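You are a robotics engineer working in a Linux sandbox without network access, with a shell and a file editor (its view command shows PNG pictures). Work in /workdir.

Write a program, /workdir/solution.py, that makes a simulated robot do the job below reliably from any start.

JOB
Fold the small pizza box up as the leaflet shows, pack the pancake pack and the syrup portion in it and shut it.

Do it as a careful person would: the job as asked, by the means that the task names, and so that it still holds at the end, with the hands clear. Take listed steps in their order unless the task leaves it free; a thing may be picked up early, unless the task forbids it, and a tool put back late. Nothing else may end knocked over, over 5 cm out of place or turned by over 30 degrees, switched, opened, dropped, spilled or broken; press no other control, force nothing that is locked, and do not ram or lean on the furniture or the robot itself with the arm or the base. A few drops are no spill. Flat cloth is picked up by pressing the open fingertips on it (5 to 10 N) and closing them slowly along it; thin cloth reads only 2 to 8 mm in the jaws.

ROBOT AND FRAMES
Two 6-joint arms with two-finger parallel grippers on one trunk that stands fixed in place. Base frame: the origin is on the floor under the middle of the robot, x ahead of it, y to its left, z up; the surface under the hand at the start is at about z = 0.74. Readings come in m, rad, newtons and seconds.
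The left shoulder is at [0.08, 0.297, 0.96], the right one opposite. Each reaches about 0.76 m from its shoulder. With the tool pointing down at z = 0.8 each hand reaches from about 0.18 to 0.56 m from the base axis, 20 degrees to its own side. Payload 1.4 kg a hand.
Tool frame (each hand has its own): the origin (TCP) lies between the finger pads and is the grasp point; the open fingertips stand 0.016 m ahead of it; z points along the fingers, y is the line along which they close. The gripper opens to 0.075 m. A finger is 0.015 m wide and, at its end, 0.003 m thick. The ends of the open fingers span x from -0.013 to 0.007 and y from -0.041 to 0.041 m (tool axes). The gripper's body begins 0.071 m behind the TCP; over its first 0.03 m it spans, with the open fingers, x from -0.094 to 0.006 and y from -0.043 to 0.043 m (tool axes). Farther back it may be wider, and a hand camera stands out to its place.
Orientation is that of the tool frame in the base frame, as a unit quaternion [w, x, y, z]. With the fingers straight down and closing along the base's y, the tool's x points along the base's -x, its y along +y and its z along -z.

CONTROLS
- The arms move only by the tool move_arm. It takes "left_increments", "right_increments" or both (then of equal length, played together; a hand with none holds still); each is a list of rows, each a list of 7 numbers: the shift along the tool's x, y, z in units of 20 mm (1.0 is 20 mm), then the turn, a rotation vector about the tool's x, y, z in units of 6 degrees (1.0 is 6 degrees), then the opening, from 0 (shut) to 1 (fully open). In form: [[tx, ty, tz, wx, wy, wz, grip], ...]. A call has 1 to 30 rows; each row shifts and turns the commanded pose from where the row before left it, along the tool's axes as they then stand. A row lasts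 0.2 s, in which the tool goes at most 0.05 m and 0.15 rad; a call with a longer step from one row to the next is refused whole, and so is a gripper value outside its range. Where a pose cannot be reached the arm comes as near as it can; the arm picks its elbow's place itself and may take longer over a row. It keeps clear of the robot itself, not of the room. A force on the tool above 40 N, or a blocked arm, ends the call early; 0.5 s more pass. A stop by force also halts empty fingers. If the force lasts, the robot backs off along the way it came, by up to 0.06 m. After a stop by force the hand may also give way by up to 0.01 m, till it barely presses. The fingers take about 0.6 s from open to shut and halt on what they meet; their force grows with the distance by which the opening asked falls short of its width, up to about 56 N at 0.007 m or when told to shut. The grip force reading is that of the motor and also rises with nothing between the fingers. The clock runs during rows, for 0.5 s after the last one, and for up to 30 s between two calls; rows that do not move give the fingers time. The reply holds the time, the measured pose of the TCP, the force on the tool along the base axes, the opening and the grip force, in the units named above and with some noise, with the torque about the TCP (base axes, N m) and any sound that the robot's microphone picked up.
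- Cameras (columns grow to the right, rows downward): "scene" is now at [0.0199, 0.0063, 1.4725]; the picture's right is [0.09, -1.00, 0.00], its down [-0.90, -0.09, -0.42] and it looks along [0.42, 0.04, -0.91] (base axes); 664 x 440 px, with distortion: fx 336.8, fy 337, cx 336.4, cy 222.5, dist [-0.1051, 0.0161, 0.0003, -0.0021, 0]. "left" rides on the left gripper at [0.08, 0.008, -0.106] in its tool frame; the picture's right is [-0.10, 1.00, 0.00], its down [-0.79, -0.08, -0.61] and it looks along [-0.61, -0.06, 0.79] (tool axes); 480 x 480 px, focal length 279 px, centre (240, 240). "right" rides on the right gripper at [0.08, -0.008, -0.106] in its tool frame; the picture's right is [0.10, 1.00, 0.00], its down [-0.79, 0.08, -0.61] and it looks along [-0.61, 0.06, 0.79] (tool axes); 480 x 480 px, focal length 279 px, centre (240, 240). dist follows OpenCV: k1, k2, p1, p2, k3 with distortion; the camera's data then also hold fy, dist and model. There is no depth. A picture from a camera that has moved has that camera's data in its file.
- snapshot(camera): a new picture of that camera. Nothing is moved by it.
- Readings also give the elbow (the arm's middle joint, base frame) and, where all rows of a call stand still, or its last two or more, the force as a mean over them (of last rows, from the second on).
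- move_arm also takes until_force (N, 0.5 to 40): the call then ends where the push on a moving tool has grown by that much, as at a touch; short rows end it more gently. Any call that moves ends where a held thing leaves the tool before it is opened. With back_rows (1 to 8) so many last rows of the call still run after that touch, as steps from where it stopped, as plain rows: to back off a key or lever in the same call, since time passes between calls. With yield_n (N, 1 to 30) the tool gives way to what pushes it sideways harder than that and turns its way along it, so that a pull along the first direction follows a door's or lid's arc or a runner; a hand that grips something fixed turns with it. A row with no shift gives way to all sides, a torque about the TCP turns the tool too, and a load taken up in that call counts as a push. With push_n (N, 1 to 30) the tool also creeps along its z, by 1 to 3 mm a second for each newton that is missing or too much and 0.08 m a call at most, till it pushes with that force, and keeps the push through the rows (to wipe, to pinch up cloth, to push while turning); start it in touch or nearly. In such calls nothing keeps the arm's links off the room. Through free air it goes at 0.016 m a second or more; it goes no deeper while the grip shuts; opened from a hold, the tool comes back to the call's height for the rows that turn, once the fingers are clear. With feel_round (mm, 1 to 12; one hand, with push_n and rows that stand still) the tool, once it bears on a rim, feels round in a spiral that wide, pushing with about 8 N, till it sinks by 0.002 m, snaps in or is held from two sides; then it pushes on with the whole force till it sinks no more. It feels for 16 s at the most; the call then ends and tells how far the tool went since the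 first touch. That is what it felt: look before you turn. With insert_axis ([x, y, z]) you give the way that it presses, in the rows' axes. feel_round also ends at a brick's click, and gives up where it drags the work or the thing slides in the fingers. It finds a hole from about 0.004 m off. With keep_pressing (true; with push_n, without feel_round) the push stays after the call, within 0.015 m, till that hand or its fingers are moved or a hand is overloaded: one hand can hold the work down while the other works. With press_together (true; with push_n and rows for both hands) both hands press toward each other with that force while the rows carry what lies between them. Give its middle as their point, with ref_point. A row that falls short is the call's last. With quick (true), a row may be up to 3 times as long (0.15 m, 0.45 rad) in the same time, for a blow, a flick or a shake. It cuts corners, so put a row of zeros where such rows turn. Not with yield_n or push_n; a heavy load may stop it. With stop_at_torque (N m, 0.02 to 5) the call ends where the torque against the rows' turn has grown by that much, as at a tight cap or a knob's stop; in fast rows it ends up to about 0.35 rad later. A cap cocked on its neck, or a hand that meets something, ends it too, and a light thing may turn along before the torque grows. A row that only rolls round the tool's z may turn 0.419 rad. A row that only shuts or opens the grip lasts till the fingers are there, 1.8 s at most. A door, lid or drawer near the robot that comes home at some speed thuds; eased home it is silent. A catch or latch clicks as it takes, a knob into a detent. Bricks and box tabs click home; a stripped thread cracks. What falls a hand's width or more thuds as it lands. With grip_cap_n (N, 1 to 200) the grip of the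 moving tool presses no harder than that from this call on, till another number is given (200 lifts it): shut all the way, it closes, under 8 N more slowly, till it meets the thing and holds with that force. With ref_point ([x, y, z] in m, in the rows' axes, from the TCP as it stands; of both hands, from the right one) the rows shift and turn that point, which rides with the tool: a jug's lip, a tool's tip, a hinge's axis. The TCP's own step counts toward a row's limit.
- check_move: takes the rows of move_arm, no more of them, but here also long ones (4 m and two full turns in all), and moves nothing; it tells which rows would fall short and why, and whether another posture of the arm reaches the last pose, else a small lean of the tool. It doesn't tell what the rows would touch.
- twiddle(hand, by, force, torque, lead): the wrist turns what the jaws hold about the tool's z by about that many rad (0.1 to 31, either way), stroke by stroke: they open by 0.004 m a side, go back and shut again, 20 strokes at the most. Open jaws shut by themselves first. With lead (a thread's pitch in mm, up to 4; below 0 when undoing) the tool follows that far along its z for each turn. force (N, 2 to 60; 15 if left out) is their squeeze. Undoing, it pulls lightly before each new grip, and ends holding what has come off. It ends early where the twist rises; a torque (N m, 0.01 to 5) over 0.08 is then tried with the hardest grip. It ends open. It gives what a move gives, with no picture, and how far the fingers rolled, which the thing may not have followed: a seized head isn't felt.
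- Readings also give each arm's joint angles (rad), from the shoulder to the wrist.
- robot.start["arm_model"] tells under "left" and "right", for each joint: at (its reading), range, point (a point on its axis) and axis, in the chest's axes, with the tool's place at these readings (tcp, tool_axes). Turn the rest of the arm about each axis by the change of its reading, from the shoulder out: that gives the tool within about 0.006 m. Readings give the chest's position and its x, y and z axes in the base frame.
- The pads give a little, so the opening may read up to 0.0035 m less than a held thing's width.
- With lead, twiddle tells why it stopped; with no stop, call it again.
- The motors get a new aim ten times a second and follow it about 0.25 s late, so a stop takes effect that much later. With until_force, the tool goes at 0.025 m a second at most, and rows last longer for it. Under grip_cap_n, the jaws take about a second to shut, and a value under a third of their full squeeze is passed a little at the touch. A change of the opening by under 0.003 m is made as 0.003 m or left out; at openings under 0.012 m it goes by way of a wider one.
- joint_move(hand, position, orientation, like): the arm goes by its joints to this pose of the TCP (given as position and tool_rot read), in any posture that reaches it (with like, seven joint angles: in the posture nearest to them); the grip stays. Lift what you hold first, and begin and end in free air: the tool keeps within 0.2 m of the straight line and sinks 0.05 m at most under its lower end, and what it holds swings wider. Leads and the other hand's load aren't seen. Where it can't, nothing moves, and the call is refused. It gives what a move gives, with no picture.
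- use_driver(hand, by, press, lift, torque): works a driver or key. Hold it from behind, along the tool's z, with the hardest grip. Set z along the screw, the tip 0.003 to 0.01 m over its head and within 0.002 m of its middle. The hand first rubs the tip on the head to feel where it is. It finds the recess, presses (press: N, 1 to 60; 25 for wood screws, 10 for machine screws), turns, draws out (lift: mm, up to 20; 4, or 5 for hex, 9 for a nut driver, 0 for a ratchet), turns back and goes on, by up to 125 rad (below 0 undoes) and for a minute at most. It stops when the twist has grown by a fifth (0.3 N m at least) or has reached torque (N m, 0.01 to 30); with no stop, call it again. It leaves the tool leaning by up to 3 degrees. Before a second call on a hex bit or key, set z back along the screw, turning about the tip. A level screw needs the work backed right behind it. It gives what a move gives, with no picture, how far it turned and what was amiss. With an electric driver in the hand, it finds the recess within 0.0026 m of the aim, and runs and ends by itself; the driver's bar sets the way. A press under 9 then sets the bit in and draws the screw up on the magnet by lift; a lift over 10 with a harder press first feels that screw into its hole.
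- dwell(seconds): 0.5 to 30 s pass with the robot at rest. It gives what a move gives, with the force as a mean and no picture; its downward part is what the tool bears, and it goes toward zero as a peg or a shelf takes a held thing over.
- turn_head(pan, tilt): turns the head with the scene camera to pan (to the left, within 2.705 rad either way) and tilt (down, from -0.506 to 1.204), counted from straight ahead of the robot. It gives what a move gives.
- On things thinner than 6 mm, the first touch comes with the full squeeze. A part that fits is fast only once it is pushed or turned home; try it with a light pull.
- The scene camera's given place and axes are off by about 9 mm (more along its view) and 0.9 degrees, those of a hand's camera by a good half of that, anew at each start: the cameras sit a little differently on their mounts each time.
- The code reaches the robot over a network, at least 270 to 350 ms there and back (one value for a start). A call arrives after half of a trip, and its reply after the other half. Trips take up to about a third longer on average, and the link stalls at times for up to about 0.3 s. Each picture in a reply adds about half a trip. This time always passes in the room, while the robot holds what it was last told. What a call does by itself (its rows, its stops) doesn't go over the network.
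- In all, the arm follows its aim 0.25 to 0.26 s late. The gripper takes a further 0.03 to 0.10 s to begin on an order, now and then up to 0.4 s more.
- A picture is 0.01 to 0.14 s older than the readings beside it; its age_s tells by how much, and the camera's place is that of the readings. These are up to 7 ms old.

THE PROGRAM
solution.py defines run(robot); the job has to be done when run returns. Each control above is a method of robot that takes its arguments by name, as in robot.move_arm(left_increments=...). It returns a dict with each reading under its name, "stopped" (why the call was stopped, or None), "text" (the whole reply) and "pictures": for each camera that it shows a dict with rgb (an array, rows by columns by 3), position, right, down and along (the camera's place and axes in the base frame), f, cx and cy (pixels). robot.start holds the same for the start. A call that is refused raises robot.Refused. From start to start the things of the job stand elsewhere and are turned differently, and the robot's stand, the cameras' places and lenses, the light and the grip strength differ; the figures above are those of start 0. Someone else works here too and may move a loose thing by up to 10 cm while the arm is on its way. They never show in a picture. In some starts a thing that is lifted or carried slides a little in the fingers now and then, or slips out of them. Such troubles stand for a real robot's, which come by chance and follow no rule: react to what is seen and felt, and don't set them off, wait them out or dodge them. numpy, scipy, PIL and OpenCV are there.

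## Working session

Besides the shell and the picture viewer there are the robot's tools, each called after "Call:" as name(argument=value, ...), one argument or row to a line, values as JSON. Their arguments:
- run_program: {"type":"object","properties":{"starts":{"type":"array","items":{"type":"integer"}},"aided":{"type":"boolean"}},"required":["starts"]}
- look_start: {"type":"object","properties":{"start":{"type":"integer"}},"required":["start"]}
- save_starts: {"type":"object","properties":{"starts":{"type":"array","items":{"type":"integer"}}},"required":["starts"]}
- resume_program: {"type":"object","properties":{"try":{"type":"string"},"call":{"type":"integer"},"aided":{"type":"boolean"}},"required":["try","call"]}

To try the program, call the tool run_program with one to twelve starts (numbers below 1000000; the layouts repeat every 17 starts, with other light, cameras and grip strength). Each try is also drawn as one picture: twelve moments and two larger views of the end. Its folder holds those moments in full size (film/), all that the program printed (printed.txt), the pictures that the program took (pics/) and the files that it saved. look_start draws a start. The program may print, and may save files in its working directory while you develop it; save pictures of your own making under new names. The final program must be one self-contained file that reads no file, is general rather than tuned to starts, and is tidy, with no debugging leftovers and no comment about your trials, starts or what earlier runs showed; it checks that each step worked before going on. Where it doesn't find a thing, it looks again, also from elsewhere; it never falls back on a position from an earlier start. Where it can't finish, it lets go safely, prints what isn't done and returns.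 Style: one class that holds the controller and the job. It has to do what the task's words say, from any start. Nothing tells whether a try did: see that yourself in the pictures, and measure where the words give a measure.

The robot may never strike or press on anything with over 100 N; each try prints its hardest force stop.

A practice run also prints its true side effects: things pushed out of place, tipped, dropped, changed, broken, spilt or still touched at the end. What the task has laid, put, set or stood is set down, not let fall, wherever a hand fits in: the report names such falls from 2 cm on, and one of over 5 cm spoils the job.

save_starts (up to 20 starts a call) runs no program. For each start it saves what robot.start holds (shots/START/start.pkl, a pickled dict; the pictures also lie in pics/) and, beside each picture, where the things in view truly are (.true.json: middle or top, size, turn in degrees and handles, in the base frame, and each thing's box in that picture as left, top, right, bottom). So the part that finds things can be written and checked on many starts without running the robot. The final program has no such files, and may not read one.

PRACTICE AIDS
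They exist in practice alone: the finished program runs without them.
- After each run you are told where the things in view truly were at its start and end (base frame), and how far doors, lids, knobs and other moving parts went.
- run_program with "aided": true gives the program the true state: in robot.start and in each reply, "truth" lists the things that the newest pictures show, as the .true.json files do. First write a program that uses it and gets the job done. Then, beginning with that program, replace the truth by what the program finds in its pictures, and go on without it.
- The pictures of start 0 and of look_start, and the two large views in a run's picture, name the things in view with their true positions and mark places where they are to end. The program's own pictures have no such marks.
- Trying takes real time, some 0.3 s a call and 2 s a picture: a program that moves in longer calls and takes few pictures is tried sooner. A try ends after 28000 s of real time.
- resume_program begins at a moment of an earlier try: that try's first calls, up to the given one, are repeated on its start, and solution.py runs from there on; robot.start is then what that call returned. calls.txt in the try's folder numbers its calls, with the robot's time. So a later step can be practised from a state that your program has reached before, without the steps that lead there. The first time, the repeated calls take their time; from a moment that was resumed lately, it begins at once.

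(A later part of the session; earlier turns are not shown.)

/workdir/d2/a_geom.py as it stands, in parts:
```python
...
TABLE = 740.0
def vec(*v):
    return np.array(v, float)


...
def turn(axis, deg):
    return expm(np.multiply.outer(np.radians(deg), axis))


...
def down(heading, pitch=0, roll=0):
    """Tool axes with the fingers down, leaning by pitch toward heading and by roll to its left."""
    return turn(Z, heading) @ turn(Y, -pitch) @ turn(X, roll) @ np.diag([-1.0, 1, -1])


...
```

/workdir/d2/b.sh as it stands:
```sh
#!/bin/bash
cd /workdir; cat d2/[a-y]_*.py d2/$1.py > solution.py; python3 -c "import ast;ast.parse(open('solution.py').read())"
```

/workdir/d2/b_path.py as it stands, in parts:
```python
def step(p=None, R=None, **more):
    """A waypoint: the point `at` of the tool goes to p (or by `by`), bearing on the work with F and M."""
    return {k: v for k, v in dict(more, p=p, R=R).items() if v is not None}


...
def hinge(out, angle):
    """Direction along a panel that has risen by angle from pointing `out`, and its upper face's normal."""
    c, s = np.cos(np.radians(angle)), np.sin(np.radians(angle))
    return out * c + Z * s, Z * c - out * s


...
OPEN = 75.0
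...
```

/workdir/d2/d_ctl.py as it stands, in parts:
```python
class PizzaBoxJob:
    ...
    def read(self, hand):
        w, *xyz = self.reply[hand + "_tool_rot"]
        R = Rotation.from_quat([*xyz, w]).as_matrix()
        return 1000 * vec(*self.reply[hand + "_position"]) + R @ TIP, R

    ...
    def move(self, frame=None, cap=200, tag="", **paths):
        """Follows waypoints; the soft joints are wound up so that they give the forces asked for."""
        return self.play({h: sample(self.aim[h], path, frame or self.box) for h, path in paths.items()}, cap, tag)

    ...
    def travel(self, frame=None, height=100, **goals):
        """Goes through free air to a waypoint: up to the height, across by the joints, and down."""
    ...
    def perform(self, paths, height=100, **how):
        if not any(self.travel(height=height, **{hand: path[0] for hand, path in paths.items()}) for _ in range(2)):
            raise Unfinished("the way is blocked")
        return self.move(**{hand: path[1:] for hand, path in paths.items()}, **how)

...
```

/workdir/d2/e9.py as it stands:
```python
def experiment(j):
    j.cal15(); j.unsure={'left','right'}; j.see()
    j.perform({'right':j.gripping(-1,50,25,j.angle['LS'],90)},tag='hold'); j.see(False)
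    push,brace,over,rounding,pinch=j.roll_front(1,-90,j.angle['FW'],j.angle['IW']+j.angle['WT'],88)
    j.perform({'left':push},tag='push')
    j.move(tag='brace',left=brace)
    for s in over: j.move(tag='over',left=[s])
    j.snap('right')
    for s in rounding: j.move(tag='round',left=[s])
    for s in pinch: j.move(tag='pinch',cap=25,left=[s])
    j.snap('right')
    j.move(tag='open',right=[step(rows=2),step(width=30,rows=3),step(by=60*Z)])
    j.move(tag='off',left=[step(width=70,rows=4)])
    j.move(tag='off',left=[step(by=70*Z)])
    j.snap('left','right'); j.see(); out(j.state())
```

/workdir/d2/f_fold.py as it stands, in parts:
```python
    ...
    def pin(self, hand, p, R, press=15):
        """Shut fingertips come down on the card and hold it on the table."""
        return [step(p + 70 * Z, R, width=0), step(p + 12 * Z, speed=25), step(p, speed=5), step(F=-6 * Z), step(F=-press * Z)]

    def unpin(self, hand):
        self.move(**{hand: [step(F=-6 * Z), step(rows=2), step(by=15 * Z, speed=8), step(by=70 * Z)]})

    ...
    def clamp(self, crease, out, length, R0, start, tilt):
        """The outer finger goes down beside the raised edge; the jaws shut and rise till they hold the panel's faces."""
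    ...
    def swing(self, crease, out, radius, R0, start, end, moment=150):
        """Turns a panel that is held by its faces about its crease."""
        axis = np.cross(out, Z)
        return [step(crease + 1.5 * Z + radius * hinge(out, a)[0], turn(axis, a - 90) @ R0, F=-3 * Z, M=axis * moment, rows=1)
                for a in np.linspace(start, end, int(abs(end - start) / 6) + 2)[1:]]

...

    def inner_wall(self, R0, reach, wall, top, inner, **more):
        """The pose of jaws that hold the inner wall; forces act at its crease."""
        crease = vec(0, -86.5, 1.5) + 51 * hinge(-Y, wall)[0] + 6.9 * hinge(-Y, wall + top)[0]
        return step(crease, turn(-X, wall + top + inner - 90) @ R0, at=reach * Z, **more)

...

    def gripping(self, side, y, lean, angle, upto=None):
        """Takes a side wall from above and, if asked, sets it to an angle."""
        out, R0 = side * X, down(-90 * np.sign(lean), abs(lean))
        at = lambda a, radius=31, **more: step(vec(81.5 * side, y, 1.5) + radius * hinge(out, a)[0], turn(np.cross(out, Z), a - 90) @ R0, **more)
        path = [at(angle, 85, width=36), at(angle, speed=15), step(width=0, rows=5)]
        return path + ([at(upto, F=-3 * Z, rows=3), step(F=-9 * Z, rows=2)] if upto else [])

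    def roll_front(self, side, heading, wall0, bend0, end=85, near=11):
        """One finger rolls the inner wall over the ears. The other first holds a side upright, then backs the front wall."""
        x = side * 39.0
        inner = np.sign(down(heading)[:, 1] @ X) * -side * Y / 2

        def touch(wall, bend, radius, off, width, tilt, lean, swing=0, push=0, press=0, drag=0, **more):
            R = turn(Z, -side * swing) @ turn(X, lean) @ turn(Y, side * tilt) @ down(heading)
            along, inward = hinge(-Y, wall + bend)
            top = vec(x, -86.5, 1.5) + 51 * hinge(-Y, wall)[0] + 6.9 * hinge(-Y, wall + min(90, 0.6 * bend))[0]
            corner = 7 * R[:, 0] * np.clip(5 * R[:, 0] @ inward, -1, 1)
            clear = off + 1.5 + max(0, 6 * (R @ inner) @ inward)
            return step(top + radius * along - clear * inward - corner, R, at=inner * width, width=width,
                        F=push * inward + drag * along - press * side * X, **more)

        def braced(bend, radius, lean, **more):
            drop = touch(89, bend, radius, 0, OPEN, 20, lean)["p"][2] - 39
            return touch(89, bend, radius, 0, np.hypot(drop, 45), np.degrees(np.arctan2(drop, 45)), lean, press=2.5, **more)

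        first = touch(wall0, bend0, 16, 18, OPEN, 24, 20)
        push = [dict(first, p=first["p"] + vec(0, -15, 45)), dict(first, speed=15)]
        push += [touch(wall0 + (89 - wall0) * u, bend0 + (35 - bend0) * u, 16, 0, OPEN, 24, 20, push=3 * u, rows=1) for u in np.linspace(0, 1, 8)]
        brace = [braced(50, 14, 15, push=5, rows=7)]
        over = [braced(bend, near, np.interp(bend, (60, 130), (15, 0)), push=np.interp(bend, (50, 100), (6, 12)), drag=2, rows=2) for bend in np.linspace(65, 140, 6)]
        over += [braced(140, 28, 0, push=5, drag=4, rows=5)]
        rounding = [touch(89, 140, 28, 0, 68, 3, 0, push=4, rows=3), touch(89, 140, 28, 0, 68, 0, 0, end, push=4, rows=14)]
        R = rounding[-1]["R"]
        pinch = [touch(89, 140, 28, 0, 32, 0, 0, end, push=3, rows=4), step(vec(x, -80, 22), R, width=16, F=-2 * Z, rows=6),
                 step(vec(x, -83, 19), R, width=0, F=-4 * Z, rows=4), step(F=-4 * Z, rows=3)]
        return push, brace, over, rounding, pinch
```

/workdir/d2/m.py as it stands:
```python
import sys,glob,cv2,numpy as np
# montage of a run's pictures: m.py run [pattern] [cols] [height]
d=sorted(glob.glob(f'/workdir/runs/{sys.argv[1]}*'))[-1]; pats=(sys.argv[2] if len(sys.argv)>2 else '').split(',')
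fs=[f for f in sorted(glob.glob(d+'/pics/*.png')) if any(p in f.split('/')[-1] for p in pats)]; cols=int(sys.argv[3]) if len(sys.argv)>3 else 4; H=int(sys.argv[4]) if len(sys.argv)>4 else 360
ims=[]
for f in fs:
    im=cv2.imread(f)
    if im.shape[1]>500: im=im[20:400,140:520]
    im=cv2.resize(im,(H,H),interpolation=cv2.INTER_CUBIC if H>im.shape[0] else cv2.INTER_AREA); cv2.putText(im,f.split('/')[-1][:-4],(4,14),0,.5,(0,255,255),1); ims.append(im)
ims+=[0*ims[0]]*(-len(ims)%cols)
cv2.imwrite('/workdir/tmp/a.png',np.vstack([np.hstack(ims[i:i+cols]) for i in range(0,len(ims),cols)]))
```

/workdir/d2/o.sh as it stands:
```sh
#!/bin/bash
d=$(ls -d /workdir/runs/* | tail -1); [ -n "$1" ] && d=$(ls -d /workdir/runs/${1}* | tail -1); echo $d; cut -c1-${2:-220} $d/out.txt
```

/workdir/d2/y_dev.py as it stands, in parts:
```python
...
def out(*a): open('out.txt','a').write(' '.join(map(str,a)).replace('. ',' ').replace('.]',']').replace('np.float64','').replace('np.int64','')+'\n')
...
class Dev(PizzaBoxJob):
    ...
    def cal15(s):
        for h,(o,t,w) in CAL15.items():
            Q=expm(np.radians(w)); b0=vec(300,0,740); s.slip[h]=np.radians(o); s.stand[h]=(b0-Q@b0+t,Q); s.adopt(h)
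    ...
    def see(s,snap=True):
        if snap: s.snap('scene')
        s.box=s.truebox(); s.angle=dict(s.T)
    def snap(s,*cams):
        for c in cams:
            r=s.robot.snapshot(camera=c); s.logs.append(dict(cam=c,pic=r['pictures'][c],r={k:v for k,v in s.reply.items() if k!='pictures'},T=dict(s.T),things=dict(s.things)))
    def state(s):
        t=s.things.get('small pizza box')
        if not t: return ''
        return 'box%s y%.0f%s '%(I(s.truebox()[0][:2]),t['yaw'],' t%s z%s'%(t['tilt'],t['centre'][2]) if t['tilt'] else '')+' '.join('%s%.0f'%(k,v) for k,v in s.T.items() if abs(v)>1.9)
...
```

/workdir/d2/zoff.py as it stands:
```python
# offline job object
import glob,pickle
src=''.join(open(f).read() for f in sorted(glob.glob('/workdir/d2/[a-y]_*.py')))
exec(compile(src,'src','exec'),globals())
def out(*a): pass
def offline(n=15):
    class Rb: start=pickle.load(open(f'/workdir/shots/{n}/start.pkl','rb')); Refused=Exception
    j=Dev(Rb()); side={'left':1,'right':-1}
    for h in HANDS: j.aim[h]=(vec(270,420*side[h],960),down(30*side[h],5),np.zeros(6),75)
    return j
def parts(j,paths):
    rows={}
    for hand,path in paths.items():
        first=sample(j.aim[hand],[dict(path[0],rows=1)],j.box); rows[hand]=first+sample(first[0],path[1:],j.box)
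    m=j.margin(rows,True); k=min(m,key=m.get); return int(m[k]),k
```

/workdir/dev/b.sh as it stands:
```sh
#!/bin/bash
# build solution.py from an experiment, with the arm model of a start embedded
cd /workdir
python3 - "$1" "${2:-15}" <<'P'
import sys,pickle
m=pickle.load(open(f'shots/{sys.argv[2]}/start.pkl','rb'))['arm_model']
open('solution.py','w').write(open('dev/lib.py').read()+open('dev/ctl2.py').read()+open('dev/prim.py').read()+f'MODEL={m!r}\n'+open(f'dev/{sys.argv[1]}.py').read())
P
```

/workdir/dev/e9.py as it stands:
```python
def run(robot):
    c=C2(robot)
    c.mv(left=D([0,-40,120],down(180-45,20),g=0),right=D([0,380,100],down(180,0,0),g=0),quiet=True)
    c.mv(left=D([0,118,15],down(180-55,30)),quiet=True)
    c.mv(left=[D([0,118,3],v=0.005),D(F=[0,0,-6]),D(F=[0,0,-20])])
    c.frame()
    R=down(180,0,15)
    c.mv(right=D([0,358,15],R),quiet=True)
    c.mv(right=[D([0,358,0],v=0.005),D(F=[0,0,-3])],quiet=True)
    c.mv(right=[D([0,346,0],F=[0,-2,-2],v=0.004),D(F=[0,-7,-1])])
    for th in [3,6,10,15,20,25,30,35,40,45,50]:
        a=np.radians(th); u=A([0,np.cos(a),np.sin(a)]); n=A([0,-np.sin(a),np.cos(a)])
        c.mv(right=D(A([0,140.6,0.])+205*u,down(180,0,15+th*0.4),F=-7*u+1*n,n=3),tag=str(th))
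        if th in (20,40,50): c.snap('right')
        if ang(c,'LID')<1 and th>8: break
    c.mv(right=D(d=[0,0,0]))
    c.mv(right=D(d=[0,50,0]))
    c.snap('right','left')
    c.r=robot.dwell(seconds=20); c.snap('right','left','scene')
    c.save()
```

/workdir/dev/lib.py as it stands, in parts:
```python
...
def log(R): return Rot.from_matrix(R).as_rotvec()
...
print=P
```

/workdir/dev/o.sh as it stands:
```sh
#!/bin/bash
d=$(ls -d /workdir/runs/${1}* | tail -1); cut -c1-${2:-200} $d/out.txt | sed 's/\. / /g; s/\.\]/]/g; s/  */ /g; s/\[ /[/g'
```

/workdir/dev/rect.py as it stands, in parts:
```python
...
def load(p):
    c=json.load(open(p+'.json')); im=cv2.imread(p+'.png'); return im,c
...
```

```bash
cd /workdir; python3 - <<'E'
s=open('d2/f_fold.py').read()
a=s.index('    def inner_wall'); b=s.index('    def gripping')
s=s[:a]+'''    def chain(self, wall, bend, reach, off=0):
        """The point `reach` along the inner wall and `off` its outer face, for the front wall's angle and the bend at its top."""
        along, inward = hinge(-Y, wall + bend)
        return vec(0, -86.5, 1.5) + 51 * hinge(-Y, wall)[0] + 6.9 * hinge(-Y, wall + max(bend / 4, bend - 35))[0] + reach * along - off * inward

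    def raise_front(self, R0, reach, bend0, bend1=45):
        path = []
        for u in np.linspace(0, 1, 15)[1:]:
            wall, bend = 92 * u, bend0 + (bend1 - bend0) * u
            path.append(step(self.chain(wall, bend, reach), turn(-X, wall + bend - 90) @ R0, M=-X * 100, F=hinge(-Y, wall)[1], rows=1))
        return path + [step(M=-X * 100, F=2 * Y, rows=3)]

'''+s[b:]
a=s.index('    def roll_front'); 
s=s[:a]+'''    def roll_front(self, side, heading, wall0, bend0, end=88, near=16):
        """One finger rolls the inner wall over the ears. The other first holds a side upright, then backs the front wall."""
        x = side * 39.0
        inner = np.sign(down(heading)[:, 1] @ X) * -side * Y / 2

        def touch(wall, bend, radius, off, width, tilt, lean, swing=0, push=0, press=0, drag=0, **more):
            R = turn(Z, -side * swing) @ turn(X, lean) @ turn(Y, side * tilt) @ down(heading)
            along, inward = hinge(-Y, wall + bend)
            corner = 7 * R[:, 0] * np.clip(5 * R[:, 0] @ inward, -1, 1)
            clear = off + 1.5 + max(0, 6 * (R @ inner) @ inward)
            return step(x * X + self.chain(wall, bend, radius, clear) - corner, R, at=inner * width, width=width,
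                        F=push * inward + drag * along - press * side * X, **more)

        def braced(bend, radius, lean, **more):
            drop = touch(89, bend, radius, 0, OPEN, 20, lean)["p"][2] - 38
            return touch(89, bend, radius, 0, np.hypot(drop, 45), np.degrees(np.arctan2(drop, 45)), lean, press=2.5, **more)

        first = touch(wall0, bend0, near, 18, OPEN, 28, 20)
        push = [dict(first, p=first["p"] + vec(0, -15, 45)), dict(first, speed=15)]
        push += [touch(wall0 + (89 - wall0) * u, bend0 + 8 * u, near, 0, OPEN, 28, 20, push=4 * u, drag=u, rows=1) for u in np.linspace(0, 1, 8)]
        brace = [braced(bend0 + 12, near, 20, push=6, drag=2, rows=7)]
        over = [braced(bend, near, np.interp(bend, (40, 130), (20, 0)), push=12, drag=4, rows=2) for bend in np.linspace(45, 140, 7)]
        over += [braced(140, 28, 0, push=5, drag=4, rows=5)]
        rounding = [touch(89, 140, 28, 0, 68, 3, 0, push=4, rows=3), touch(89, 140, 28, 0, 68, 0, 0, end, push=4, rows=14)]
        R = rounding[-1]["R"]
        pinch = [touch(89, 140, 28, 0, 32, 0, 0, end, push=3, rows=4), step(vec(x, -80, 22), R, width=16, F=-2 * Z, rows=6),
                 step(vec(x, -83, 19), R, width=0, F=-4 * Z, rows=4), step(F=-4 * Z, rows=3)]
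        return push, brace, over, rounding, pinch
'''
open('d2/f_fold.py','w').write(s)
E
sed -i "s/j.move(tag='off',left=\[step(width=70,rows=4)\])/j.move(tag='off',left=[step(width=40,rows=4)])/" d2/e9.py; d2/b.sh e9
```

```text
(no output)
```

Call:
resume_program(
  try="039_start15",
  call=147,
  aided=true,
)

```text
start 15: the program ran to its end; ended at 547 s after 32 calls; force stops 0; side effects: none; picture: runs/046_start15/film.png
truly, at the start (base frame, m): small pizza box middle [0.366, 0.077, 0.741], turned -177.0 degrees; pancake pack middle [0.451, 0.386, 0.751], turned 76.0 degrees; small pizza box inside top [0.366, 0.075, 0.743], turned -177.0 degrees; syrup portion middle [0.339, -0.407, 0.749], turned 131.0 degrees; small pizza box lid flap middle [0.384, -0.244, 0.741], turned to 0.0 degrees (shut 90.0, open 0.0); small pizza box right lid wing middle [0.282, -0.151, 0.741], turned to 0.0 degrees (shut 90.0, open 0.0); small pizza box inner wall middle [0.356, 0.246, 0.741], turned to -0.0 degrees (shut 90.0, open 0.0); small pizza box wall top middle [0.358, 0.218, 0.741], turned to -0.0 degrees (shut 90.0, open 0.0); small pizza box lid middle [0.378, -0.142, 0.741], turned to 0.0 degrees (shut 90.0, open 0.0); small pizza box right front ear middle [0.252, 0.183, 0.741], turned to -0.0 degrees (shut 90.0, open 0.0); small pizza box front wall middle [0.359, 0.189, 0.741], turned to -0.0 degrees (shut 90.0, open 0.0); small pizza box left lid wing middle [0.475, -0.14, 0.741], turned to 0.0 degrees (shut 90.0, open 0.0)
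truly, at the end (base frame, m): small pizza box middle [0.4, 0.04, 0.741], turned 156.0 degrees; pancake pack middle [0.451, 0.386, 0.751], turned 76.0 degrees; small pizza box inside top [0.399, 0.038, 0.743], turned 156.0 degrees; syrup portion middle [0.339, -0.407, 0.749], turned 131.0 degrees; small pizza box inner wall middle [0.439, 0.128, 0.803], turned to 36.3 degrees (shut 90.0, open 0.0); small pizza box right front ear middle [0.383, 0.145, 0.772], turned to 78.0 degrees (shut 90.0, open 0.0); small pizza box wall top middle [0.448, 0.147, 0.785], turned to 54.6 degrees (shut 90.0, open 0.0); small pizza box left back ear middle [0.417, -0.068, 0.771], turned to 71.8 degrees (shut 90.0, open 0.0); small pizza box front wall middle [0.442, 0.134, 0.761], turned to 51.1 degrees (shut 90.0, open 0.0); small pizza box left side middle [0.478, 0.005, 0.767], turned to 80.3 degrees (shut 90.0, open 0.0); small pizza box right side middle [0.321, 0.075, 0.767], turned to 78.1 degrees (shut 90.0, open 0.0); small pizza box left front ear middle [0.488, 0.097, 0.772], turned to 79.6 degrees (shut 90.0, open 0.0); small pizza box back wall middle [0.354, -0.063, 0.741], turned to -0.0 degrees (shut 90.0, open 0.0); small pizza box right back ear middle [0.307, -0.02, 0.772], turned to 70.5 degrees (shut 90.0, open 0.0); small pizza box left lid wing middle [0.398, -0.203, 0.742], turned to 0.4 degrees (shut 90.0, open 0.0); small pizza box lid middle [0.311, -0.16, 0.741], turned to 0.0 degrees (shut 90.0, open 0.0)
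truly, parts that move: small pizza box lid flap turns from 90 (shut) to 0 (open) degrees: 0 at the start, 0 to 0.2 on the way, 0.2 at the end; small pizza box right lid wing turns from 90 (shut) to 0 (open) degrees: 0 at the start, 0 to 0.1 on the way, 0.1 at the end; small pizza box inner wall turns from 90 (shut) to 0 (open) degrees: -0 at the start, -0 to 65.1 on the way, 36.3 at the end; small pizza box wall top turns from 90 (shut) to 0 (open) degrees: -0 at the start, -0 to 94.5 on the way, 54.6 at the end; small pizza box lid turns from 90 (shut) to 0 (open) degrees: 0 at the start, -0.1 to 0.1 on the way, 0 at the end; small pizza box right front ear turns from 90 (shut) to 0 (open) degrees: -0 at the start, -0 to 96.4 on the way, 78 at the end; small pizza box front wall turns from 90 (shut) to 0 (open) degrees: -0 at the start, -0 to 90.6 on the way, 51.1 at the end; small pizza box left lid wing turns from 90 (shut) to 0 (open) degrees: 0 at the start, 0 to 0.4 on the way, 0.4 at the end
```

```bash
cd /workdir; d2/o.sh
```

```text
/workdir/runs/046_start15
hold[5] r[-82 52 35] e[-1 2 3] F[1 -3 -11] w2/58 | box[394 39] y156 RS70 RB71 RF75 FW40 IW19 LS89 LF85 
push[9] l[77 -75 56] e[5 6 1] F[0 3 -1] w75/0 | box[394 39] y156 RS70 RB71 RF93 FW90 WT6 IW24 LS89 LF90 
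brace[10] l[66 -71 58] e[5 9 2] F[-1 5 -1] w56/0 | box[394 39] y156 RS82 RB71 RF91 FW90 WT9 IW30 LS89 LF90 
over[11] l[72 -56 56] e[10 22 1] F[-1 4 -2] w56/1 r[4 -1 -4] | box[392 38] y157 RS82 RB71 RF92 FW91 WT22 IW39 LS89 LF90 
over[12] l[73 -52 53] e[12 22 0] F[-1 3 -5] w53/1 r[4 -1 -4] | box[392 38] y157 RS82 RB71 RF94 FW91 WT32 IW40 LS89 LF90 
over[13] l[73 -51 48] e[12 16 -3] F[-2 3 -7] w50/1 r[2 -2 -3] | box[392 38] y157 RS82 RB71 RF96 FW91 WT49 IW41 LS90 LF90 
over[14] l[73 -52 44] e[12 6 -4] F[-1 1 -9] w50/1 | box[392 38] y157 RS85 RB71 RF96 FW91 WT57 IW48 LS90 LF90 
over[15] l[86 -50 28] e[25 7 -16] F[-1 -2 -4] w47/0 r[0 -5 -1] | box[393 38] y157 RS89 RB71 RF89 FW88 WT87 IW49 LS90 LF90 
over[16] l[72 -61 29] e[10 -1 -12] F[-1 -5 -4] w44/0 | box[396 41] y155 RS89 RB71 RF89 FW88 WT88 IW54 LS90 LF90 
over[17] l[58 -68 31] e[-3 -6 -7] F[-2 -6 -6] w44/0 | box[399 44] y154 RS89 RB71 RF90 FW88 WT89 IW56 LS90 LF90 
over[18] l[58 -58 29] e[-3 -4 -5] F[-2 -1 -3] w44/0 | box[399 44] y154 RS92 RB71 RF90 FW88 WT90 IW52 LS90 LF90 
round[20] l[76 -59 26] e[3 -5 -3] F[2 -2 -2] w68/0 | box[399 44] y154 RS90 RB71 RF90 FW88 WT90 IW52 LS90 LF90 LB72 
round[21] l[43 -103 30] e[2 -7 -1] F[-2 -2 -2] w69/1 | box[399 44] y154 RS90 RB71 RF90 FW88 WT90 IW50 LS90 LF90 LB72 
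pinch[22] l[42 -86 31] e[1 -9 0] F[-4 -1 -3] w45/0 | box[399 44] y154 RS89 RB71 RF90 FW87 WT87 IW48 LS90 LF89 LB72 
pinch[23] l[42 -84 30] e[3 -4 8] F[-1 2 -7] w18/22 | box[399 43] y154 RS90 RB71 RF90 FW90 WT94 IW64 LS90 LF90 LB72 
pinch[24] l[42 -86 29] e[3 -3 10] F[0 1 -9] w18/21 | box[399 43] y154 RS90 RB71 RF90 FW90 WT94 IW64 LS90 LF90 LB72 
pinch[25] l[42 -86 29] e[3 -3 10] F[0 1 -10] w18/21 | box[399 43] y154 RS90 RB71 RF90 FW90 WT94 IW64 LS90 LF90 LB72 
open[27] r[-81 52 90] e[0 1 -2] F[0 -1 1] w30/0 | box[399 43] y154 RS90 RB71 RF90 FW90 WT94 IW65 LS90 LF90 LB72 
off[28] l[39 -82 25] e[0 1 6] F[-1 0 -2] w40/0 | box[401 46] y154 RS88 RB71 RF90 FW88 WT84 IW53 LS88 LF89 LB72 
off[29] l[39 -83 86] e[0 0 -3] F[1 1 1] w40/0 | box[400 40] y156 RS82 RB71 RF90 FW60 WT58 IW37 LS84 LF84 LB72 
box[400 40] y156 RS78 RB70 RF78 FW51 WT55 IW36 LS80 LF80 LB72
```

```bash
cd /workdir; cat > d2/e10.py <<'E'
def experiment(j):
    j.cal15(); j.see(); 
    import pickle
    l=[l for l in pickle.load(open('/workdir/runs/046_start15/log.pkl','rb')) if l.get('tag')=='pinch'][-1]
    j.command,j.aim=l['cmd'],l['aim']
    j.move(tag='hard',left=[step(vec(39,-83,29),width=0,rows=6)]); out(j.reply['text'][-300:])
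    j.move(tag='low',left=[step(vec(39,-76,29),width=26,rows=3),step(vec(39,-76,15),F=-2*Z,rows=4)])
    j.move(tag='hard',left=[step(vec(39,-83,16),width=0,rows=6)]); out(j.reply['text'][-300:])
    j.move(tag='open',right=[step(rows=2),step(width=30,rows=3),step(by=60*Z)])
    j.move(tag='off',left=[step(width=40,rows=4)])
    j.move(tag='off',left=[step(by=70*Z)])
    j.snap('left','right'); j.see(); out(j.state())
E
d2/b.sh e10
```

```text
(no output)
```

Call:
resume_program(
  try="046_start15",
  call=172,
  aided=true,
)

```text
start 15: the program ran to its end; ended at 554 s after 10 calls; force stops 0; side effects: none; picture: runs/047_start15/film.png
truly, at the start (base frame, m): small pizza box middle [0.366, 0.077, 0.741], turned -177.0 degrees; pancake pack middle [0.451, 0.386, 0.751], turned 76.0 degrees; small pizza box inside top [0.366, 0.075, 0.743], turned -177.0 degrees; syrup portion middle [0.339, -0.407, 0.749], turned 131.0 degrees; small pizza box lid flap middle [0.384, -0.244, 0.741], turned to 0.0 degrees (shut 90.0, open 0.0); small pizza box right lid wing middle [0.282, -0.151, 0.741], turned to 0.0 degrees (shut 90.0, open 0.0); small pizza box inner wall middle [0.356, 0.246, 0.741], turned to -0.0 degrees (shut 90.0, open 0.0); small pizza box wall top middle [0.358, 0.218, 0.741], turned to -0.0 degrees (shut 90.0, open 0.0); small pizza box lid middle [0.378, -0.142, 0.741], turned to 0.0 degrees (shut 90.0, open 0.0); small pizza box right front ear middle [0.252, 0.183, 0.741], turned to -0.0 degrees (shut 90.0, open 0.0); small pizza box front wall middle [0.359, 0.189, 0.741], turned to -0.0 degrees (shut 90.0, open 0.0); small pizza box left lid wing middle [0.475, -0.14, 0.741], turned to 0.0 degrees (shut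 90.0, open 0.0)
truly, at the end (base frame, m): small pizza box middle [0.4, 0.041, 0.741], turned 157.0 degrees; pancake pack middle [0.451, 0.386, 0.751], turned 76.0 degrees; small pizza box inside top [0.399, 0.039, 0.743], turned 157.0 degrees; syrup portion middle [0.339, -0.407, 0.749], turned 131.0 degrees; small pizza box inner wall middle [0.436, 0.127, 0.796], turned to 59.2 degrees (shut 90.0, open 0.0); small pizza box right front ear middle [0.382, 0.144, 0.771], turned to 81.4 degrees (shut 90.0, open 0.0); small pizza box wall top middle [0.445, 0.15, 0.785], turned to 50.9 degrees (shut 90.0, open 0.0); small pizza box left back ear middle [0.418, -0.066, 0.77], turned to 71.8 degrees (shut 90.0, open 0.0); small pizza box front wall middle [0.44, 0.136, 0.762], turned to 51.5 degrees (shut 90.0, open 0.0); small pizza box left side middle [0.478, 0.008, 0.767], turned to 82.5 degrees (shut 90.0, open 0.0); small pizza box left front ear middle [0.485, 0.1, 0.771], turned to 81.4 degrees (shut 90.0, open 0.0); small pizza box right side middle [0.322, 0.074, 0.767], turned to 82.5 degrees (shut 90.0, open 0.0); small pizza box back wall middle [0.356, -0.063, 0.742], turned to 0.0 degrees (shut 90.0, open 0.0); small pizza box right back ear middle [0.31, -0.022, 0.77], turned to 70.5 degrees (shut 90.0, open 0.0); small pizza box left lid wing middle [0.403, -0.202, 0.742], turned to 0.4 degrees (shut 90.0, open 0.0); small pizza box lid middle [0.315, -0.161, 0.742], turned to -0.1 degrees (shut 90.0, open 0.0)
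truly, parts that move: small pizza box lid flap turns from 90 (shut) to 0 (open) degrees: 0 at the start, 0 to 0.1 on the way, 0.1 at the end; small pizza box right lid wing turns from 90 (shut) to 0 (open) degrees: 0 at the start, 0 to 0.1 on the way, 0.1 at the end; small pizza box inner wall turns from 90 (shut) to 0 (open) degrees: -0 at the start, -0 to 110.9 on the way, 59.2 at the end; small pizza box wall top turns from 90 (shut) to 0 (open) degrees: -0 at the start, -0 to 94.5 on the way, 50.9 at the end; small pizza box lid turns from 90 (shut) to 0 (open) degrees: 0 at the start, -0.1 to 0 on the way, -0.1 at the end; small pizza box right front ear turns from 90 (shut) to 0 (open) degrees: -0 at the start, -0 to 96.4 on the way, 81.4 at the end; small pizza box front wall turns from 90 (shut) to 0 (open) degrees: -0 at the start, -0 to 90.6 on the way, 51.5 at the end; small pizza box left lid wing turns from 90 (shut) to 0 (open) degrees: 0 at the start, 0 to 0.4 on the way, 0.4 at the end
```

```bash
cd /workdir; d2/o.sh
```

```text
/workdir/runs/047_start15
hard[2] l[49 -82 32] e[10 1 3] F[-1 -1 -2] w9/58 | box[399 42] y155 t1 z0.743 RF90 WT73 IW107 FW90 LS91 RS88 LF90 RB71 LB72 
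91, 0.0, 1.515, 0.571, 1.311, -0.625]
right_elbow: [0.2399, -0.197, 1.1459]
left joints allow a turn about the tool's z of: [2.094, -2.094]
chest position: [-0.0004, -0.0001, 0.9601]
chest axes: [[1.0, 0.0, 0.0002], [0.0, 1.0, 0.0], [-0.0002, 0.0, 1.0]]
head pan, tilt: [0.131, 1.122]
stops so far: 2
low[3] l[41 -74 17] e[2 2 2] F[-2 0 -2] w26/1 | box[399 42] y155 RF90 WT75 IW83 FW88 LS90 RS88 LF90 RB71 LB72 
hard[4] l[42 -80 18] e[3 3 2] F[-1 -1 0] w8/58 | box[398 41] y156 RF90 WT69 IW111 FW90 LS90 RS88 LF90 RB71 LB72 
89, 0.0, 1.515, 0.571, 1.312, -0.635]
right_elbow: [0.2399, -0.197, 1.1459]
left joints allow a turn about the tool's z of: [2.094, -2.094]
chest position: [-0.0004, -0.0001, 0.9601]
chest axes: [[1.0, 0.0, 0.0002], [0.0, 1.0, 0.0], [-0.0002, 0.0, 1.0]]
head pan, tilt: [0.131, 1.122]
stops so far: 2
open[5] r[-82 56 91] e[-2 2 -2] F[-1 0 1] w30/0 | box[400 41] y157 RF90 WT69 IW111 FW90 LS90 RS88 LF90 RB71 LB72 
off[6] l[40 -81 18] e[1 2 2] F[-1 -1 0] w40/0 | box[404 47] y156 RF89 WT67 IW82 FW88 LS88 RS88 LF89 RB71 LB72 
off[7] l[40 -83 83] e[1 0 -3] F[0 0 1] w40/0 | box[400 41] y157 RF82 WT51 IW59 FW52 LS83 RS83 LF82 RB70 LB72 
box[400 41] y157 RF81 WT51 IW59 FW52 LS82 RS82 LF81 RB70 LB72
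```

```bash
cd /workdir; cat > d2/e10.py <<'E'
def experiment(j):
    j.cal15(); j.see(); 
    import pickle
    l=[l for l in pickle.load(open('/workdir/runs/047_start15/log.pkl','rb')) if l.get('tag')=='hard'][-1]
    j.command,j.aim=l['cmd'],l['aim']
    j.move(tag='soft',cap=8,left=[step(width=14,rows=4),step(vec(39,-83,32),rows=3)])
    j.move(tag='soft',cap=8,left=[step(width=0,rows=7)])
    j.move(tag='wipe',cap=8,left=[step(vec(39,-83,20),F=-16*Z,rows=7)])
    j.move(tag='wipe',cap=14,left=[step(vec(39,-83,15),F=-28*Z,rows=7)])
    j.move(tag='ease',cap=14,left=[step(vec(39,-83,15),rows=7)])
    j.move(tag='open',right=[step(rows=2),step(width=30,rows=3),step(by=60*Z)])
    j.move(tag='off',left=[step(width=40,rows=4)])
    j.move(tag='off',left=[step(by=70*Z)])
    j.snap('left','right'); j.see(); out(j.state())
E
d2/b.sh e10
```

```text
(no output)
```

Call:
resume_program(
  try="047_start15",
  call=176,
  aided=true,
)

```text
start 15: the program ran to its end; ended at 567 s after 12 calls; force stops 0; side effects: none; picture: runs/048_start15/film.png
truly, at the start (base frame, m): small pizza box middle [0.366, 0.077, 0.741], turned -177.0 degrees; pancake pack middle [0.451, 0.386, 0.751], turned 76.0 degrees; small pizza box inside top [0.366, 0.075, 0.743], turned -177.0 degrees; syrup portion middle [0.339, -0.407, 0.749], turned 131.0 degrees; small pizza box lid flap middle [0.384, -0.244, 0.741], turned to 0.0 degrees (shut 90.0, open 0.0); small pizza box right lid wing middle [0.282, -0.151, 0.741], turned to 0.0 degrees (shut 90.0, open 0.0); small pizza box inner wall middle [0.356, 0.246, 0.741], turned to -0.0 degrees (shut 90.0, open 0.0); small pizza box wall top middle [0.358, 0.218, 0.741], turned to -0.0 degrees (shut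 90.0, open 0.0); small pizza box lid middle [0.378, -0.142, 0.741], turned to 0.0 degrees (shut 90.0, open 0.0); small pizza box right front ear middle [0.252, 0.183, 0.741], turned to -0.0 degrees (shut 90.0, open 0.0); small pizza box front wall middle [0.359, 0.189, 0.741], turned to -0.0 degrees (shut 90.0, open 0.0); small pizza box left lid wing middle [0.475, -0.14, 0.741], turned to 0.0 degrees (shut 90.0, open 0.0)
truly, at the end (base frame, m): small pizza box middle [0.399, 0.042, 0.741], turned 157.0 degrees; pancake pack middle [0.451, 0.386, 0.751], turned 76.0 degrees; small pizza box inside top [0.398, 0.041, 0.743], turned 157.0 degrees; syrup portion middle [0.339, -0.407, 0.749], turned 131.0 degrees; small pizza box wall top middle [0.431, 0.119, 0.794], turned to 73.2 degrees (shut 90.0, open 0.0); small pizza box right front ear middle [0.382, 0.14, 0.768], turned to 89.6 degrees (shut 90.0, open 0.0); small pizza box inner wall middle [0.43, 0.116, 0.769], turned to 105.7 degrees (shut 90.0, open 0.0); small pizza box front wall middle [0.432, 0.122, 0.767], turned to 89.7 degrees (shut 90.0, open 0.0); small pizza box left back ear middle [0.413, -0.064, 0.767], turned to 71.9 degrees (shut 90.0, open 0.0); small pizza box left side middle [0.474, 0.011, 0.767], turned to 90.8 degrees (shut 90.0, open 0.0); small pizza box left front ear middle [0.479, 0.099, 0.767], turned to 89.6 degrees (shut 90.0, open 0.0); small pizza box right side middle [0.323, 0.074, 0.767], turned to 88.5 degrees (shut 90.0, open 0.0); small pizza box back wall middle [0.356, -0.061, 0.741], turned to 0.0 degrees (shut 90.0, open 0.0); small pizza box right back ear middle [0.312, -0.022, 0.768], turned to 70.6 degrees (shut 90.0, open 0.0); small pizza box left lid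 wing middle [0.402, -0.201, 0.742], turned to 0.4 degrees (shut 90.0, open 0.0); small pizza box lid middle [0.314, -0.16, 0.741], turned to -0.0 degrees (shut 90.0, open 0.0)
truly, parts that move: small pizza box lid flap turns from 90 (shut) to 0 (open) degrees: 0 at the start, 0 to 0.1 on the way, 0.1 at the end; small pizza box right lid wing turns from 90 (shut) to 0 (open) degrees: 0 at the start, 0 to 0.1 on the way, 0.1 at the end; small pizza box inner wall turns from 90 (shut) to 0 (open) degrees: -0 at the start, -0 to 110.8 on the way, 105.7 at the end; small pizza box wall top turns from 90 (shut) to 0 (open) degrees: -0 at the start, -0 to 94.2 on the way, 73.2 at the end; small pizza box lid turns from 90 (shut) to 0 (open) degrees: 0 at the start, -0.1 to 0 on the way, -0 at the end; small pizza box right front ear turns from 90 (shut) to 0 (open) degrees: -0 at the start, -0 to 90 on the way, 89.6 at the end; small pizza box front wall turns from 90 (shut) to 0 (open) degrees: -0 at the start, -0 to 90.3 on the way, 89.7 at the end; small pizza box left lid wing turns from 90 (shut) to 0 (open) degrees: 0 at the start, 0 to 0.4 on the way, 0.4 at the end
```

```bash
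cd /workdir; d2/o.sh
```

```text
/workdir/runs/048_start15
soft[2] l[41 -81 22] e[2 2 -10] F[2 0 4] w13/7 | box[398 41] y156 t2 z0.744 RF90 IW103 FW89 WT71 LB72 LS92 RS88 RB71 
soft[3] l[41 -81 22] e[2 2 -10] F[1 0 1] w13/7 | box[398 41] y156 t2 z0.744 RF90 IW103 FW89 WT71 LB72 LS92 RS88 RB71 
wipe[4] l[40 -80 13] e[1 3 -7] F[-2 0 -13] w13/9 | box[398 41] y156 RF90 IW104 FW90 WT71 LB72 LS90 RS88 RB71 
wipe[5] l[41 -82 1] e[2 1 -14] F[0 2 -21] w10/21 | box[398 41] y156 RF90 IW109 FW90 WT69 LB72 LS91 RS88 RB71 
ease[6] l[42 -82 6] e[3 1 -9] F[1 -1 0] w9/13 | box[398 41] y156 t1 z0.742 RF90 IW108 FW90 WT72 LB72 LS91 RS88 RB71 
open[7] r[-78 55 90] e[0 0 -3] F[-2 -2 0] w30/0 | box[398 41] y157 t1 z0.743 RF90 IW108 FW90 WT73 LB72 LS91 RS88 RB71 
off[8] l[41 -82 10] e[2 1 -5] F[1 -1 0] w40/0 | box[399 42] y157 RF90 IW106 FW90 WT73 LB72 LS91 RS88 RB71 
off[9] l[41 -83 82] e[2 0 -3] F[-1 -1 0] w40/0 | box[399 42] y157 RF90 IW106 FW90 WT73 LB72 LS91 RS88 RB71 
box[399 42] y157 RF90 IW106 FW90 WT73 LB72 LS91 RS88 RB71 LF90
```

```bash
cd /workdir; cat > d2/e10.py <<'E'
def experiment(j):
    j.cal15(); j.unsure={'left','right'}; j.see(); j.snap('left')
    j.perform({'left':j.pin('left',vec(0,-81,56),down(-90,0),10)},tag='top')
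    for f in (16,22,28,34): j.move(tag='top',left=[step(F=-f*Z,rows=3),step(F=-f*Z,rows=2)])
    j.unpin('left'); j.see(); out(j.state())
    j.travel(left=step(vec(20,-10,60),down(-90,-10),width=75)); j.snap('left')
    j.travel(left=step(vec(20,-60,70),down(-150,10),width=75)); j.snap('left')
E
d2/b.sh e10; tail -2 runs/048*/calls.txt; grep -il "sound\|click" runs/04[678]*/*.txt; python3 - <<'E'
import pickle,glob
for f in sorted(glob.glob('/workdir/runs/04[2-8]*/log.pkl')):
    ks=set()
    for l in pickle.load(open(f,'rb')):
        for ln in l['r']['text'].split('\n'): ks.add(ln.split(':')[0])
    print(f[-22:],[k for k in ks if not k.startswith(('left_','right_','chest','time','head','stops'))])
E
```

```text
187 565.7 s snapshot
188 566.2 s snapshot
ns/042_start15/log.pkl ["right joints allow a turn about the tool's z of", 'taken', "left joints allow a turn about the tool's z of"]
ns/043_start15/log.pkl ["left joints allow a turn about the tool's z of"]
ns/044_start15/log.pkl ["right joints allow a turn about the tool's z of", 'taken', "left joints allow a turn about the tool's z of"]
ns/045_start15/log.pkl ["right joints allow a turn about the tool's z of", 'stopped in row 2 (left hand)', "left joints allow a turn about the tool's z of"]
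ns/046_start15/log.pkl ["right joints allow a turn about the tool's z of", 'taken', "left joints allow a turn about the tool's z of"]
ns/047_start15/log.pkl ["right joints allow a turn about the tool's z of", "left joints allow a turn about the tool's z of"]
ns/048_start15/log.pkl ["right joints allow a turn about the tool's z of", "left joints allow a turn about the tool's z of"]
```

Call:
resume_program(
  try="048_start15",
  call=188,
  aided=true,
)

```text
start 15: the program ran to its end; ended at 596 s after 16 calls; force stops 0; side effects: none; picture: runs/049_start15/film.png
truly, at the start (base frame, m): small pizza box middle [0.366, 0.077, 0.741], turned -177.0 degrees; pancake pack middle [0.451, 0.386, 0.751], turned 76.0 degrees; small pizza box inside top [0.366, 0.075, 0.743], turned -177.0 degrees; syrup portion middle [0.339, -0.407, 0.749], turned 131.0 degrees; small pizza box lid flap middle [0.384, -0.244, 0.741], turned to 0.0 degrees (shut 90.0, open 0.0); small pizza box right lid wing middle [0.282, -0.151, 0.741], turned to 0.0 degrees (shut 90.0, open 0.0); small pizza box inner wall middle [0.356, 0.246, 0.741], turned to -0.0 degrees (shut 90.0, open 0.0); small pizza box wall top middle [0.358, 0.218, 0.741], turned to -0.0 degrees (shut 90.0, open 0.0); small pizza box lid middle [0.378, -0.142, 0.741], turned to 0.0 degrees (shut 90.0, open 0.0); small pizza box right front ear middle [0.252, 0.183, 0.741], turned to -0.0 degrees (shut 90.0, open 0.0); small pizza box front wall middle [0.359, 0.189, 0.741], turned to -0.0 degrees (shut 90.0, open 0.0); small pizza box left lid wing middle [0.475, -0.14, 0.741], turned to 0.0 degrees (shut 90.0, open 0.0)
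truly, at the end (base frame, m): small pizza box middle [0.399, 0.042, 0.742], turned 157.0 degrees; pancake pack middle [0.451, 0.386, 0.751], turned 76.0 degrees; small pizza box inside top [0.398, 0.041, 0.743], turned 157.0 degrees; syrup portion middle [0.339, -0.407, 0.749], turned 131.0 degrees; small pizza box wall top middle [0.431, 0.119, 0.792], turned to 91.3 degrees (shut 90.0, open 0.0); small pizza box inner wall middle [0.43, 0.116, 0.767], turned to 87.8 degrees (shut 90.0, open 0.0); small pizza box front wall middle [0.432, 0.122, 0.767], turned to 89.4 degrees (shut 90.0, open 0.0); small pizza box right front ear middle [0.383, 0.139, 0.767], turned to 89.6 degrees (shut 90.0, open 0.0); small pizza box left back ear middle [0.414, -0.064, 0.767], turned to 71.9 degrees (shut 90.0, open 0.0); small pizza box left front ear middle [0.479, 0.099, 0.767], turned to 89.6 degrees (shut 90.0, open 0.0); small pizza box left side middle [0.474, 0.011, 0.767], turned to 89.3 degrees (shut 90.0, open 0.0); small pizza box right side middle [0.323, 0.074, 0.767], turned to 89.3 degrees (shut 90.0, open 0.0); small pizza box back wall middle [0.356, -0.061, 0.742], turned to -0.1 degrees (shut 90.0, open 0.0); small pizza box right back ear middle [0.313, -0.022, 0.767], turned to 70.5 degrees (shut 90.0, open 0.0); small pizza box left lid wing middle [0.402, -0.2, 0.742], turned to 0.4 degrees (shut 90.0, open 0.0); small pizza box lid middle [0.314, -0.16, 0.741], turned to 0.1 degrees (shut 90.0, open 0.0)
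truly, parts that move: small pizza box lid flap turns from 90 (shut) to 0 (open) degrees: 0 at the start, 0 to 0.1 on the way, 0.1 at the end; small pizza box right lid wing turns from 90 (shut) to 0 (open) degrees: 0 at the start, 0 to 0.1 on the way, 0.1 at the end; small pizza box inner wall turns from 90 (shut) to 0 (open) degrees: -0 at the start, -0 to 110.8 on the way, 87.8 at the end; small pizza box wall top turns from 90 (shut) to 0 (open) degrees: -0 at the start, -0 to 94.2 on the way, 91.3 at the end; small pizza box lid turns from 90 (shut) to 0 (open) degrees: 0 at the start, -0.1 to 0.1 on the way, 0.1 at the end; small pizza box right front ear turns from 90 (shut) to 0 (open) degrees: -0 at the start, -0 to 90 on the way, 89.6 at the end; small pizza box front wall turns from 90 (shut) to 0 (open) degrees: -0 at the start, -0 to 90.3 on the way, 89.4 at the end; small pizza box left lid wing turns from 90 (shut) to 0 (open) degrees: 0 at the start, 0 to 0.4 on the way, 0.4 at the end
```

```bash
cd /workdir; d2/o.sh; python3 d2/m.py 049 left 3 480
```

```text
/workdir/runs/049_start15
  tight {'arms': 7}
  tight {'arms': 0}
top[6] l[2 -83 53] e[2 -2 -3] F[0 1 -9] | box[399 42] y157 WT81 RF90 IW98 FW90 LB72 LS89 RS89 RB71 [('heard', 'click, click')]
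top[7] l[3 -82 53] e[3 -1 -3] F[0 -1 -14] | box[399 42] y157 WT81 RF90 IW98 FW90 LB72 LS89 RS89 RB71 
top[8] l[3 -82 51] e[3 -1 -5] F[0 0 -18] | box[399 42] y157 WT85 RF90 IW94 FW90 LB72 LS89 RS89 RB71 
top[9] l[6 -81 49] e[6 0 -7] F[0 0 -24] | box[399 42] y157 WT90 RF90 IW89 FW90 LB72 LS89 RS89 RB71 
top[10] l[8 -81 44] e[8 0 -12] F[1 0 -29] | box[399 42] y157 WT91 RF90 IW88 FW90 LB72 LS89 RS89 RB70 
  tight {'arms': 0}
box[399 42] y157 WT91 RF90 IW88 FW89 LB72 LS89 RS89 RB70
```

View /workdir/tmp/a.png

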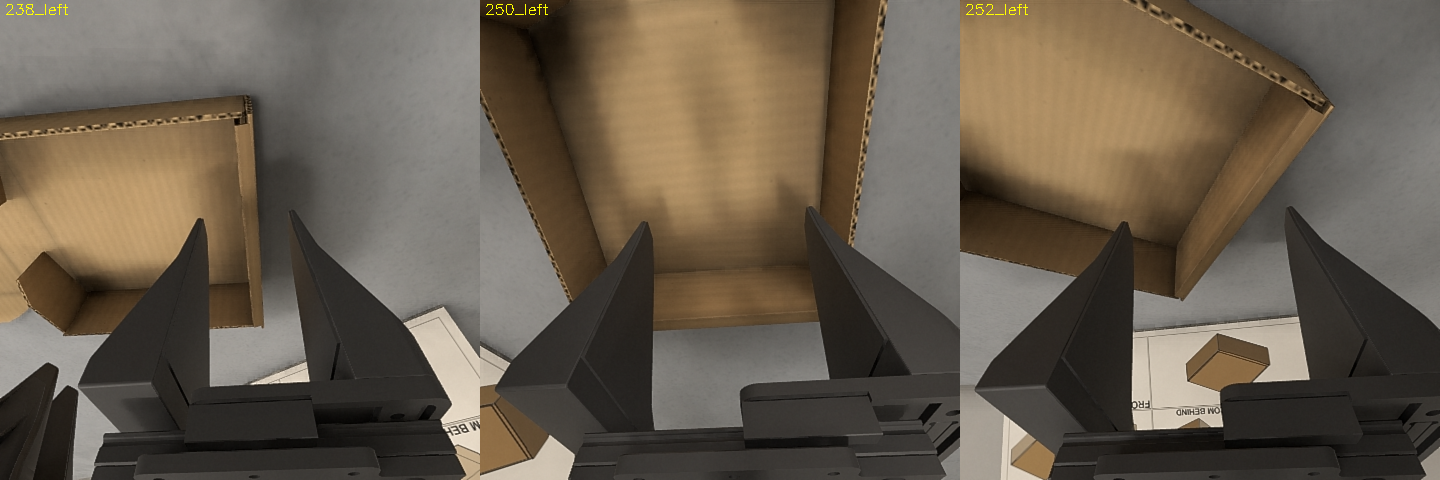

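```bash
cd /workdir; cat > d2/g_lid.py <<'E'

    # ---- The back wall and the lid

    def tray_grip(self, x, pitch, tip=0):
        """The front wall between the jaws, the tray tipped forward about its front edge."""
        tilt, edge = turn(X, tip), vec(x, -88, 0)
        return step(edge + tilt @ vec(0, 5, 30), tilt @ down(180 * (self.front == "left"), pitch))

    def wing(self, side, lid0, flip, lean, end, lid1=80):
        """Takes a wing from its upper end, stands the lid up and twists the wing inward."""
        def held(lid, angle, skew=0, back=0, **more):
            up, inward = hinge(Y, lid)
            along = side * X
            axis = np.cross(along, inward)
            fingers = -up * np.cos(np.radians(lean)) - along * np.sin(np.radians(lean))
            R = turn(X, skew) @ turn(axis, angle) @ np.c_[np.cross(flip * inward, fingers), flip * inward, fingers]
            p = vec(77.2 * side, 86.5, 1.5) + 170 * up + 26 * turn(axis, angle) @ along
            return step(p - back * R[:, 2], R, **more), axis

        skew = max(0, 60 - lid0)
        take = [held(lid0, 0, skew, 55, width=55)[0], held(lid0, 0, skew, speed=15)[0], held(lid0 + skew, 0, width=0, rows=6)[0]]
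        take += [held(lid, 0, rows=1)[0] for lid in np.linspace(lid0 + skew, lid1, 5)[1:]]
        axis = held(lid1, 0)[1]
        fold = [held(lid1, a, M=axis * min(150, 5 * a), rows=1)[0] for a in np.linspace(0, end, int(end / 6) + 2)[1:]]
        rest = 0.6 * end
        leave = [held(lid1 + (lid0 + skew - lid1) * u, end + (rest - end) * u, rows=1)[0] for u in np.linspace(0, 1, 10)[1:]]
        return take, fold + [step(M=axis * 150, rows=3)], leave + [step(width=30, rows=3), held(lid0 + skew, rest, 0, 55, speed=20)[0]]
E
cat > tmp/f2.py <<'E'
exec(open('/workdir/d2/zoff.py').read()); j=offline()
for c,yaw in (((400,110),180),((400,110),165),((400,110),195),((340,110),180),((460,110),180),((400,50),180),((400,170),180)):
    j.box=(vec(*c,TABLE),turn(Z,yaw)); A=[j.tray_grip(0,15)]*2
    o=vec(0,86.5,0); s=''
    r=[]
    for pitch in (0,15,30):
        R0=down(180,pitch); path,rad=j.clamp(o,Y,256.5,R0,10,35)
        r.append((*parts(j,{'left':A,'right':path+j.swing(o,Y,rad,R0,55,92)}),pitch))
    print(c,yaw,'raise',max(r,key=lambda t:t[0]))
    for side in (1,-1):
        r=[(*parts(j,{'left':A,'right':sum(j.wing(side,43,flip,lean,end,l1),[])}),flip,lean,end,l1) for flip in(1,-1) for lean in (10,25) for end in (135,) for l1 in (60,75,88)]
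        print('   wing',side,sorted(r,key=lambda t:-t[0])[:2])
E
python3 tmp/f2.py
```

```text
(400, 110) 180 raise (51, ('right', 'joints'), 30)
   wing 1 [(-23, ('right', 'joints'), -1, 25, 135, 60), (-61, ('right', 'joints'), -1, 25, 135, 75)]
   wing -1 [(-103, ('right', 'reach'), 1, 10, 135, 60), (-157, ('right', 'joints'), -1, 10, 135, 75)]
(400, 110) 165 raise (-12, ('right', 'plate'), 30)
   wing 1 [(34, ('right', 'plate'), -1, 10, 135, 60), (20, 'arms', -1, 10, 135, 75)]
   wing -1 [(45, ('right', 'joints'), 1, 10, 135, 60), (-64, ('right', 'reach'), 1, 25, 135, 60)]
(400, 110) 195 raise (65, ('right', 'table'), 30)
   wing 1 [(-57, ('right', 'joints'), 1, 25, 135, 60), (-58, ('right', 'joints'), 1, 10, 135, 60)]
   wing -1 [(-161, ('right', 'joints'), -1, 10, 135, 60), (-161, ('right', 'joints'), -1, 10, 135, 75)]
(340, 110) 180 raise (17, ('right', 'plate'), 30)
   wing 1 [(8, ('right', 'plate'), -1, 25, 135, 60), (-17, 'arms', -1, 25, 135, 75)]
   wing -1 [(11, ('right', 'joints'), 1, 10, 135, 60), (-94, ('right', 'reach'), 1, 10, 135, 75)]
(460, 110) 180 raise (14, ('right', 'reach'), 30)
   wing 1 [(-50, ('right', 'joints'), -1, 25, 135, 60), (-85, ('right', 'joints'), -1, 10, 135, 60)]
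   wing -1 [(-157, ('right', 'joints'), -1, 10, 135, 60), (-160, ('right', 'joints'), -1, 10, 135, 75)]
(400, 50) 180 raise (65, ('right', 'table'), 30)
   wing 1 [(-71, ('right', 'joints'), -1, 25, 135, 60), (-71, ('right', 'joints'), -1, 25, 135, 75)]
   wing -1 [(-92, ('right', 'reach'), 1, 10, 135, 60), (-154, ('right', 'joints'), -1, 25, 135, 60)]
(400, 170) 180 raise (-16, ('right', 'reach'), 30)
   wing 1 [(-2, ('right', 'joints'), -1, 25, 135, 60), (-31, ('right', 'joints'), -1, 10, 135, 60)]
   wing -1 [(-157, ('right', 'joints'), -1, 25, 135, 60), (-158, ('right', 'joints'), -1, 10, 135, 75)]
```

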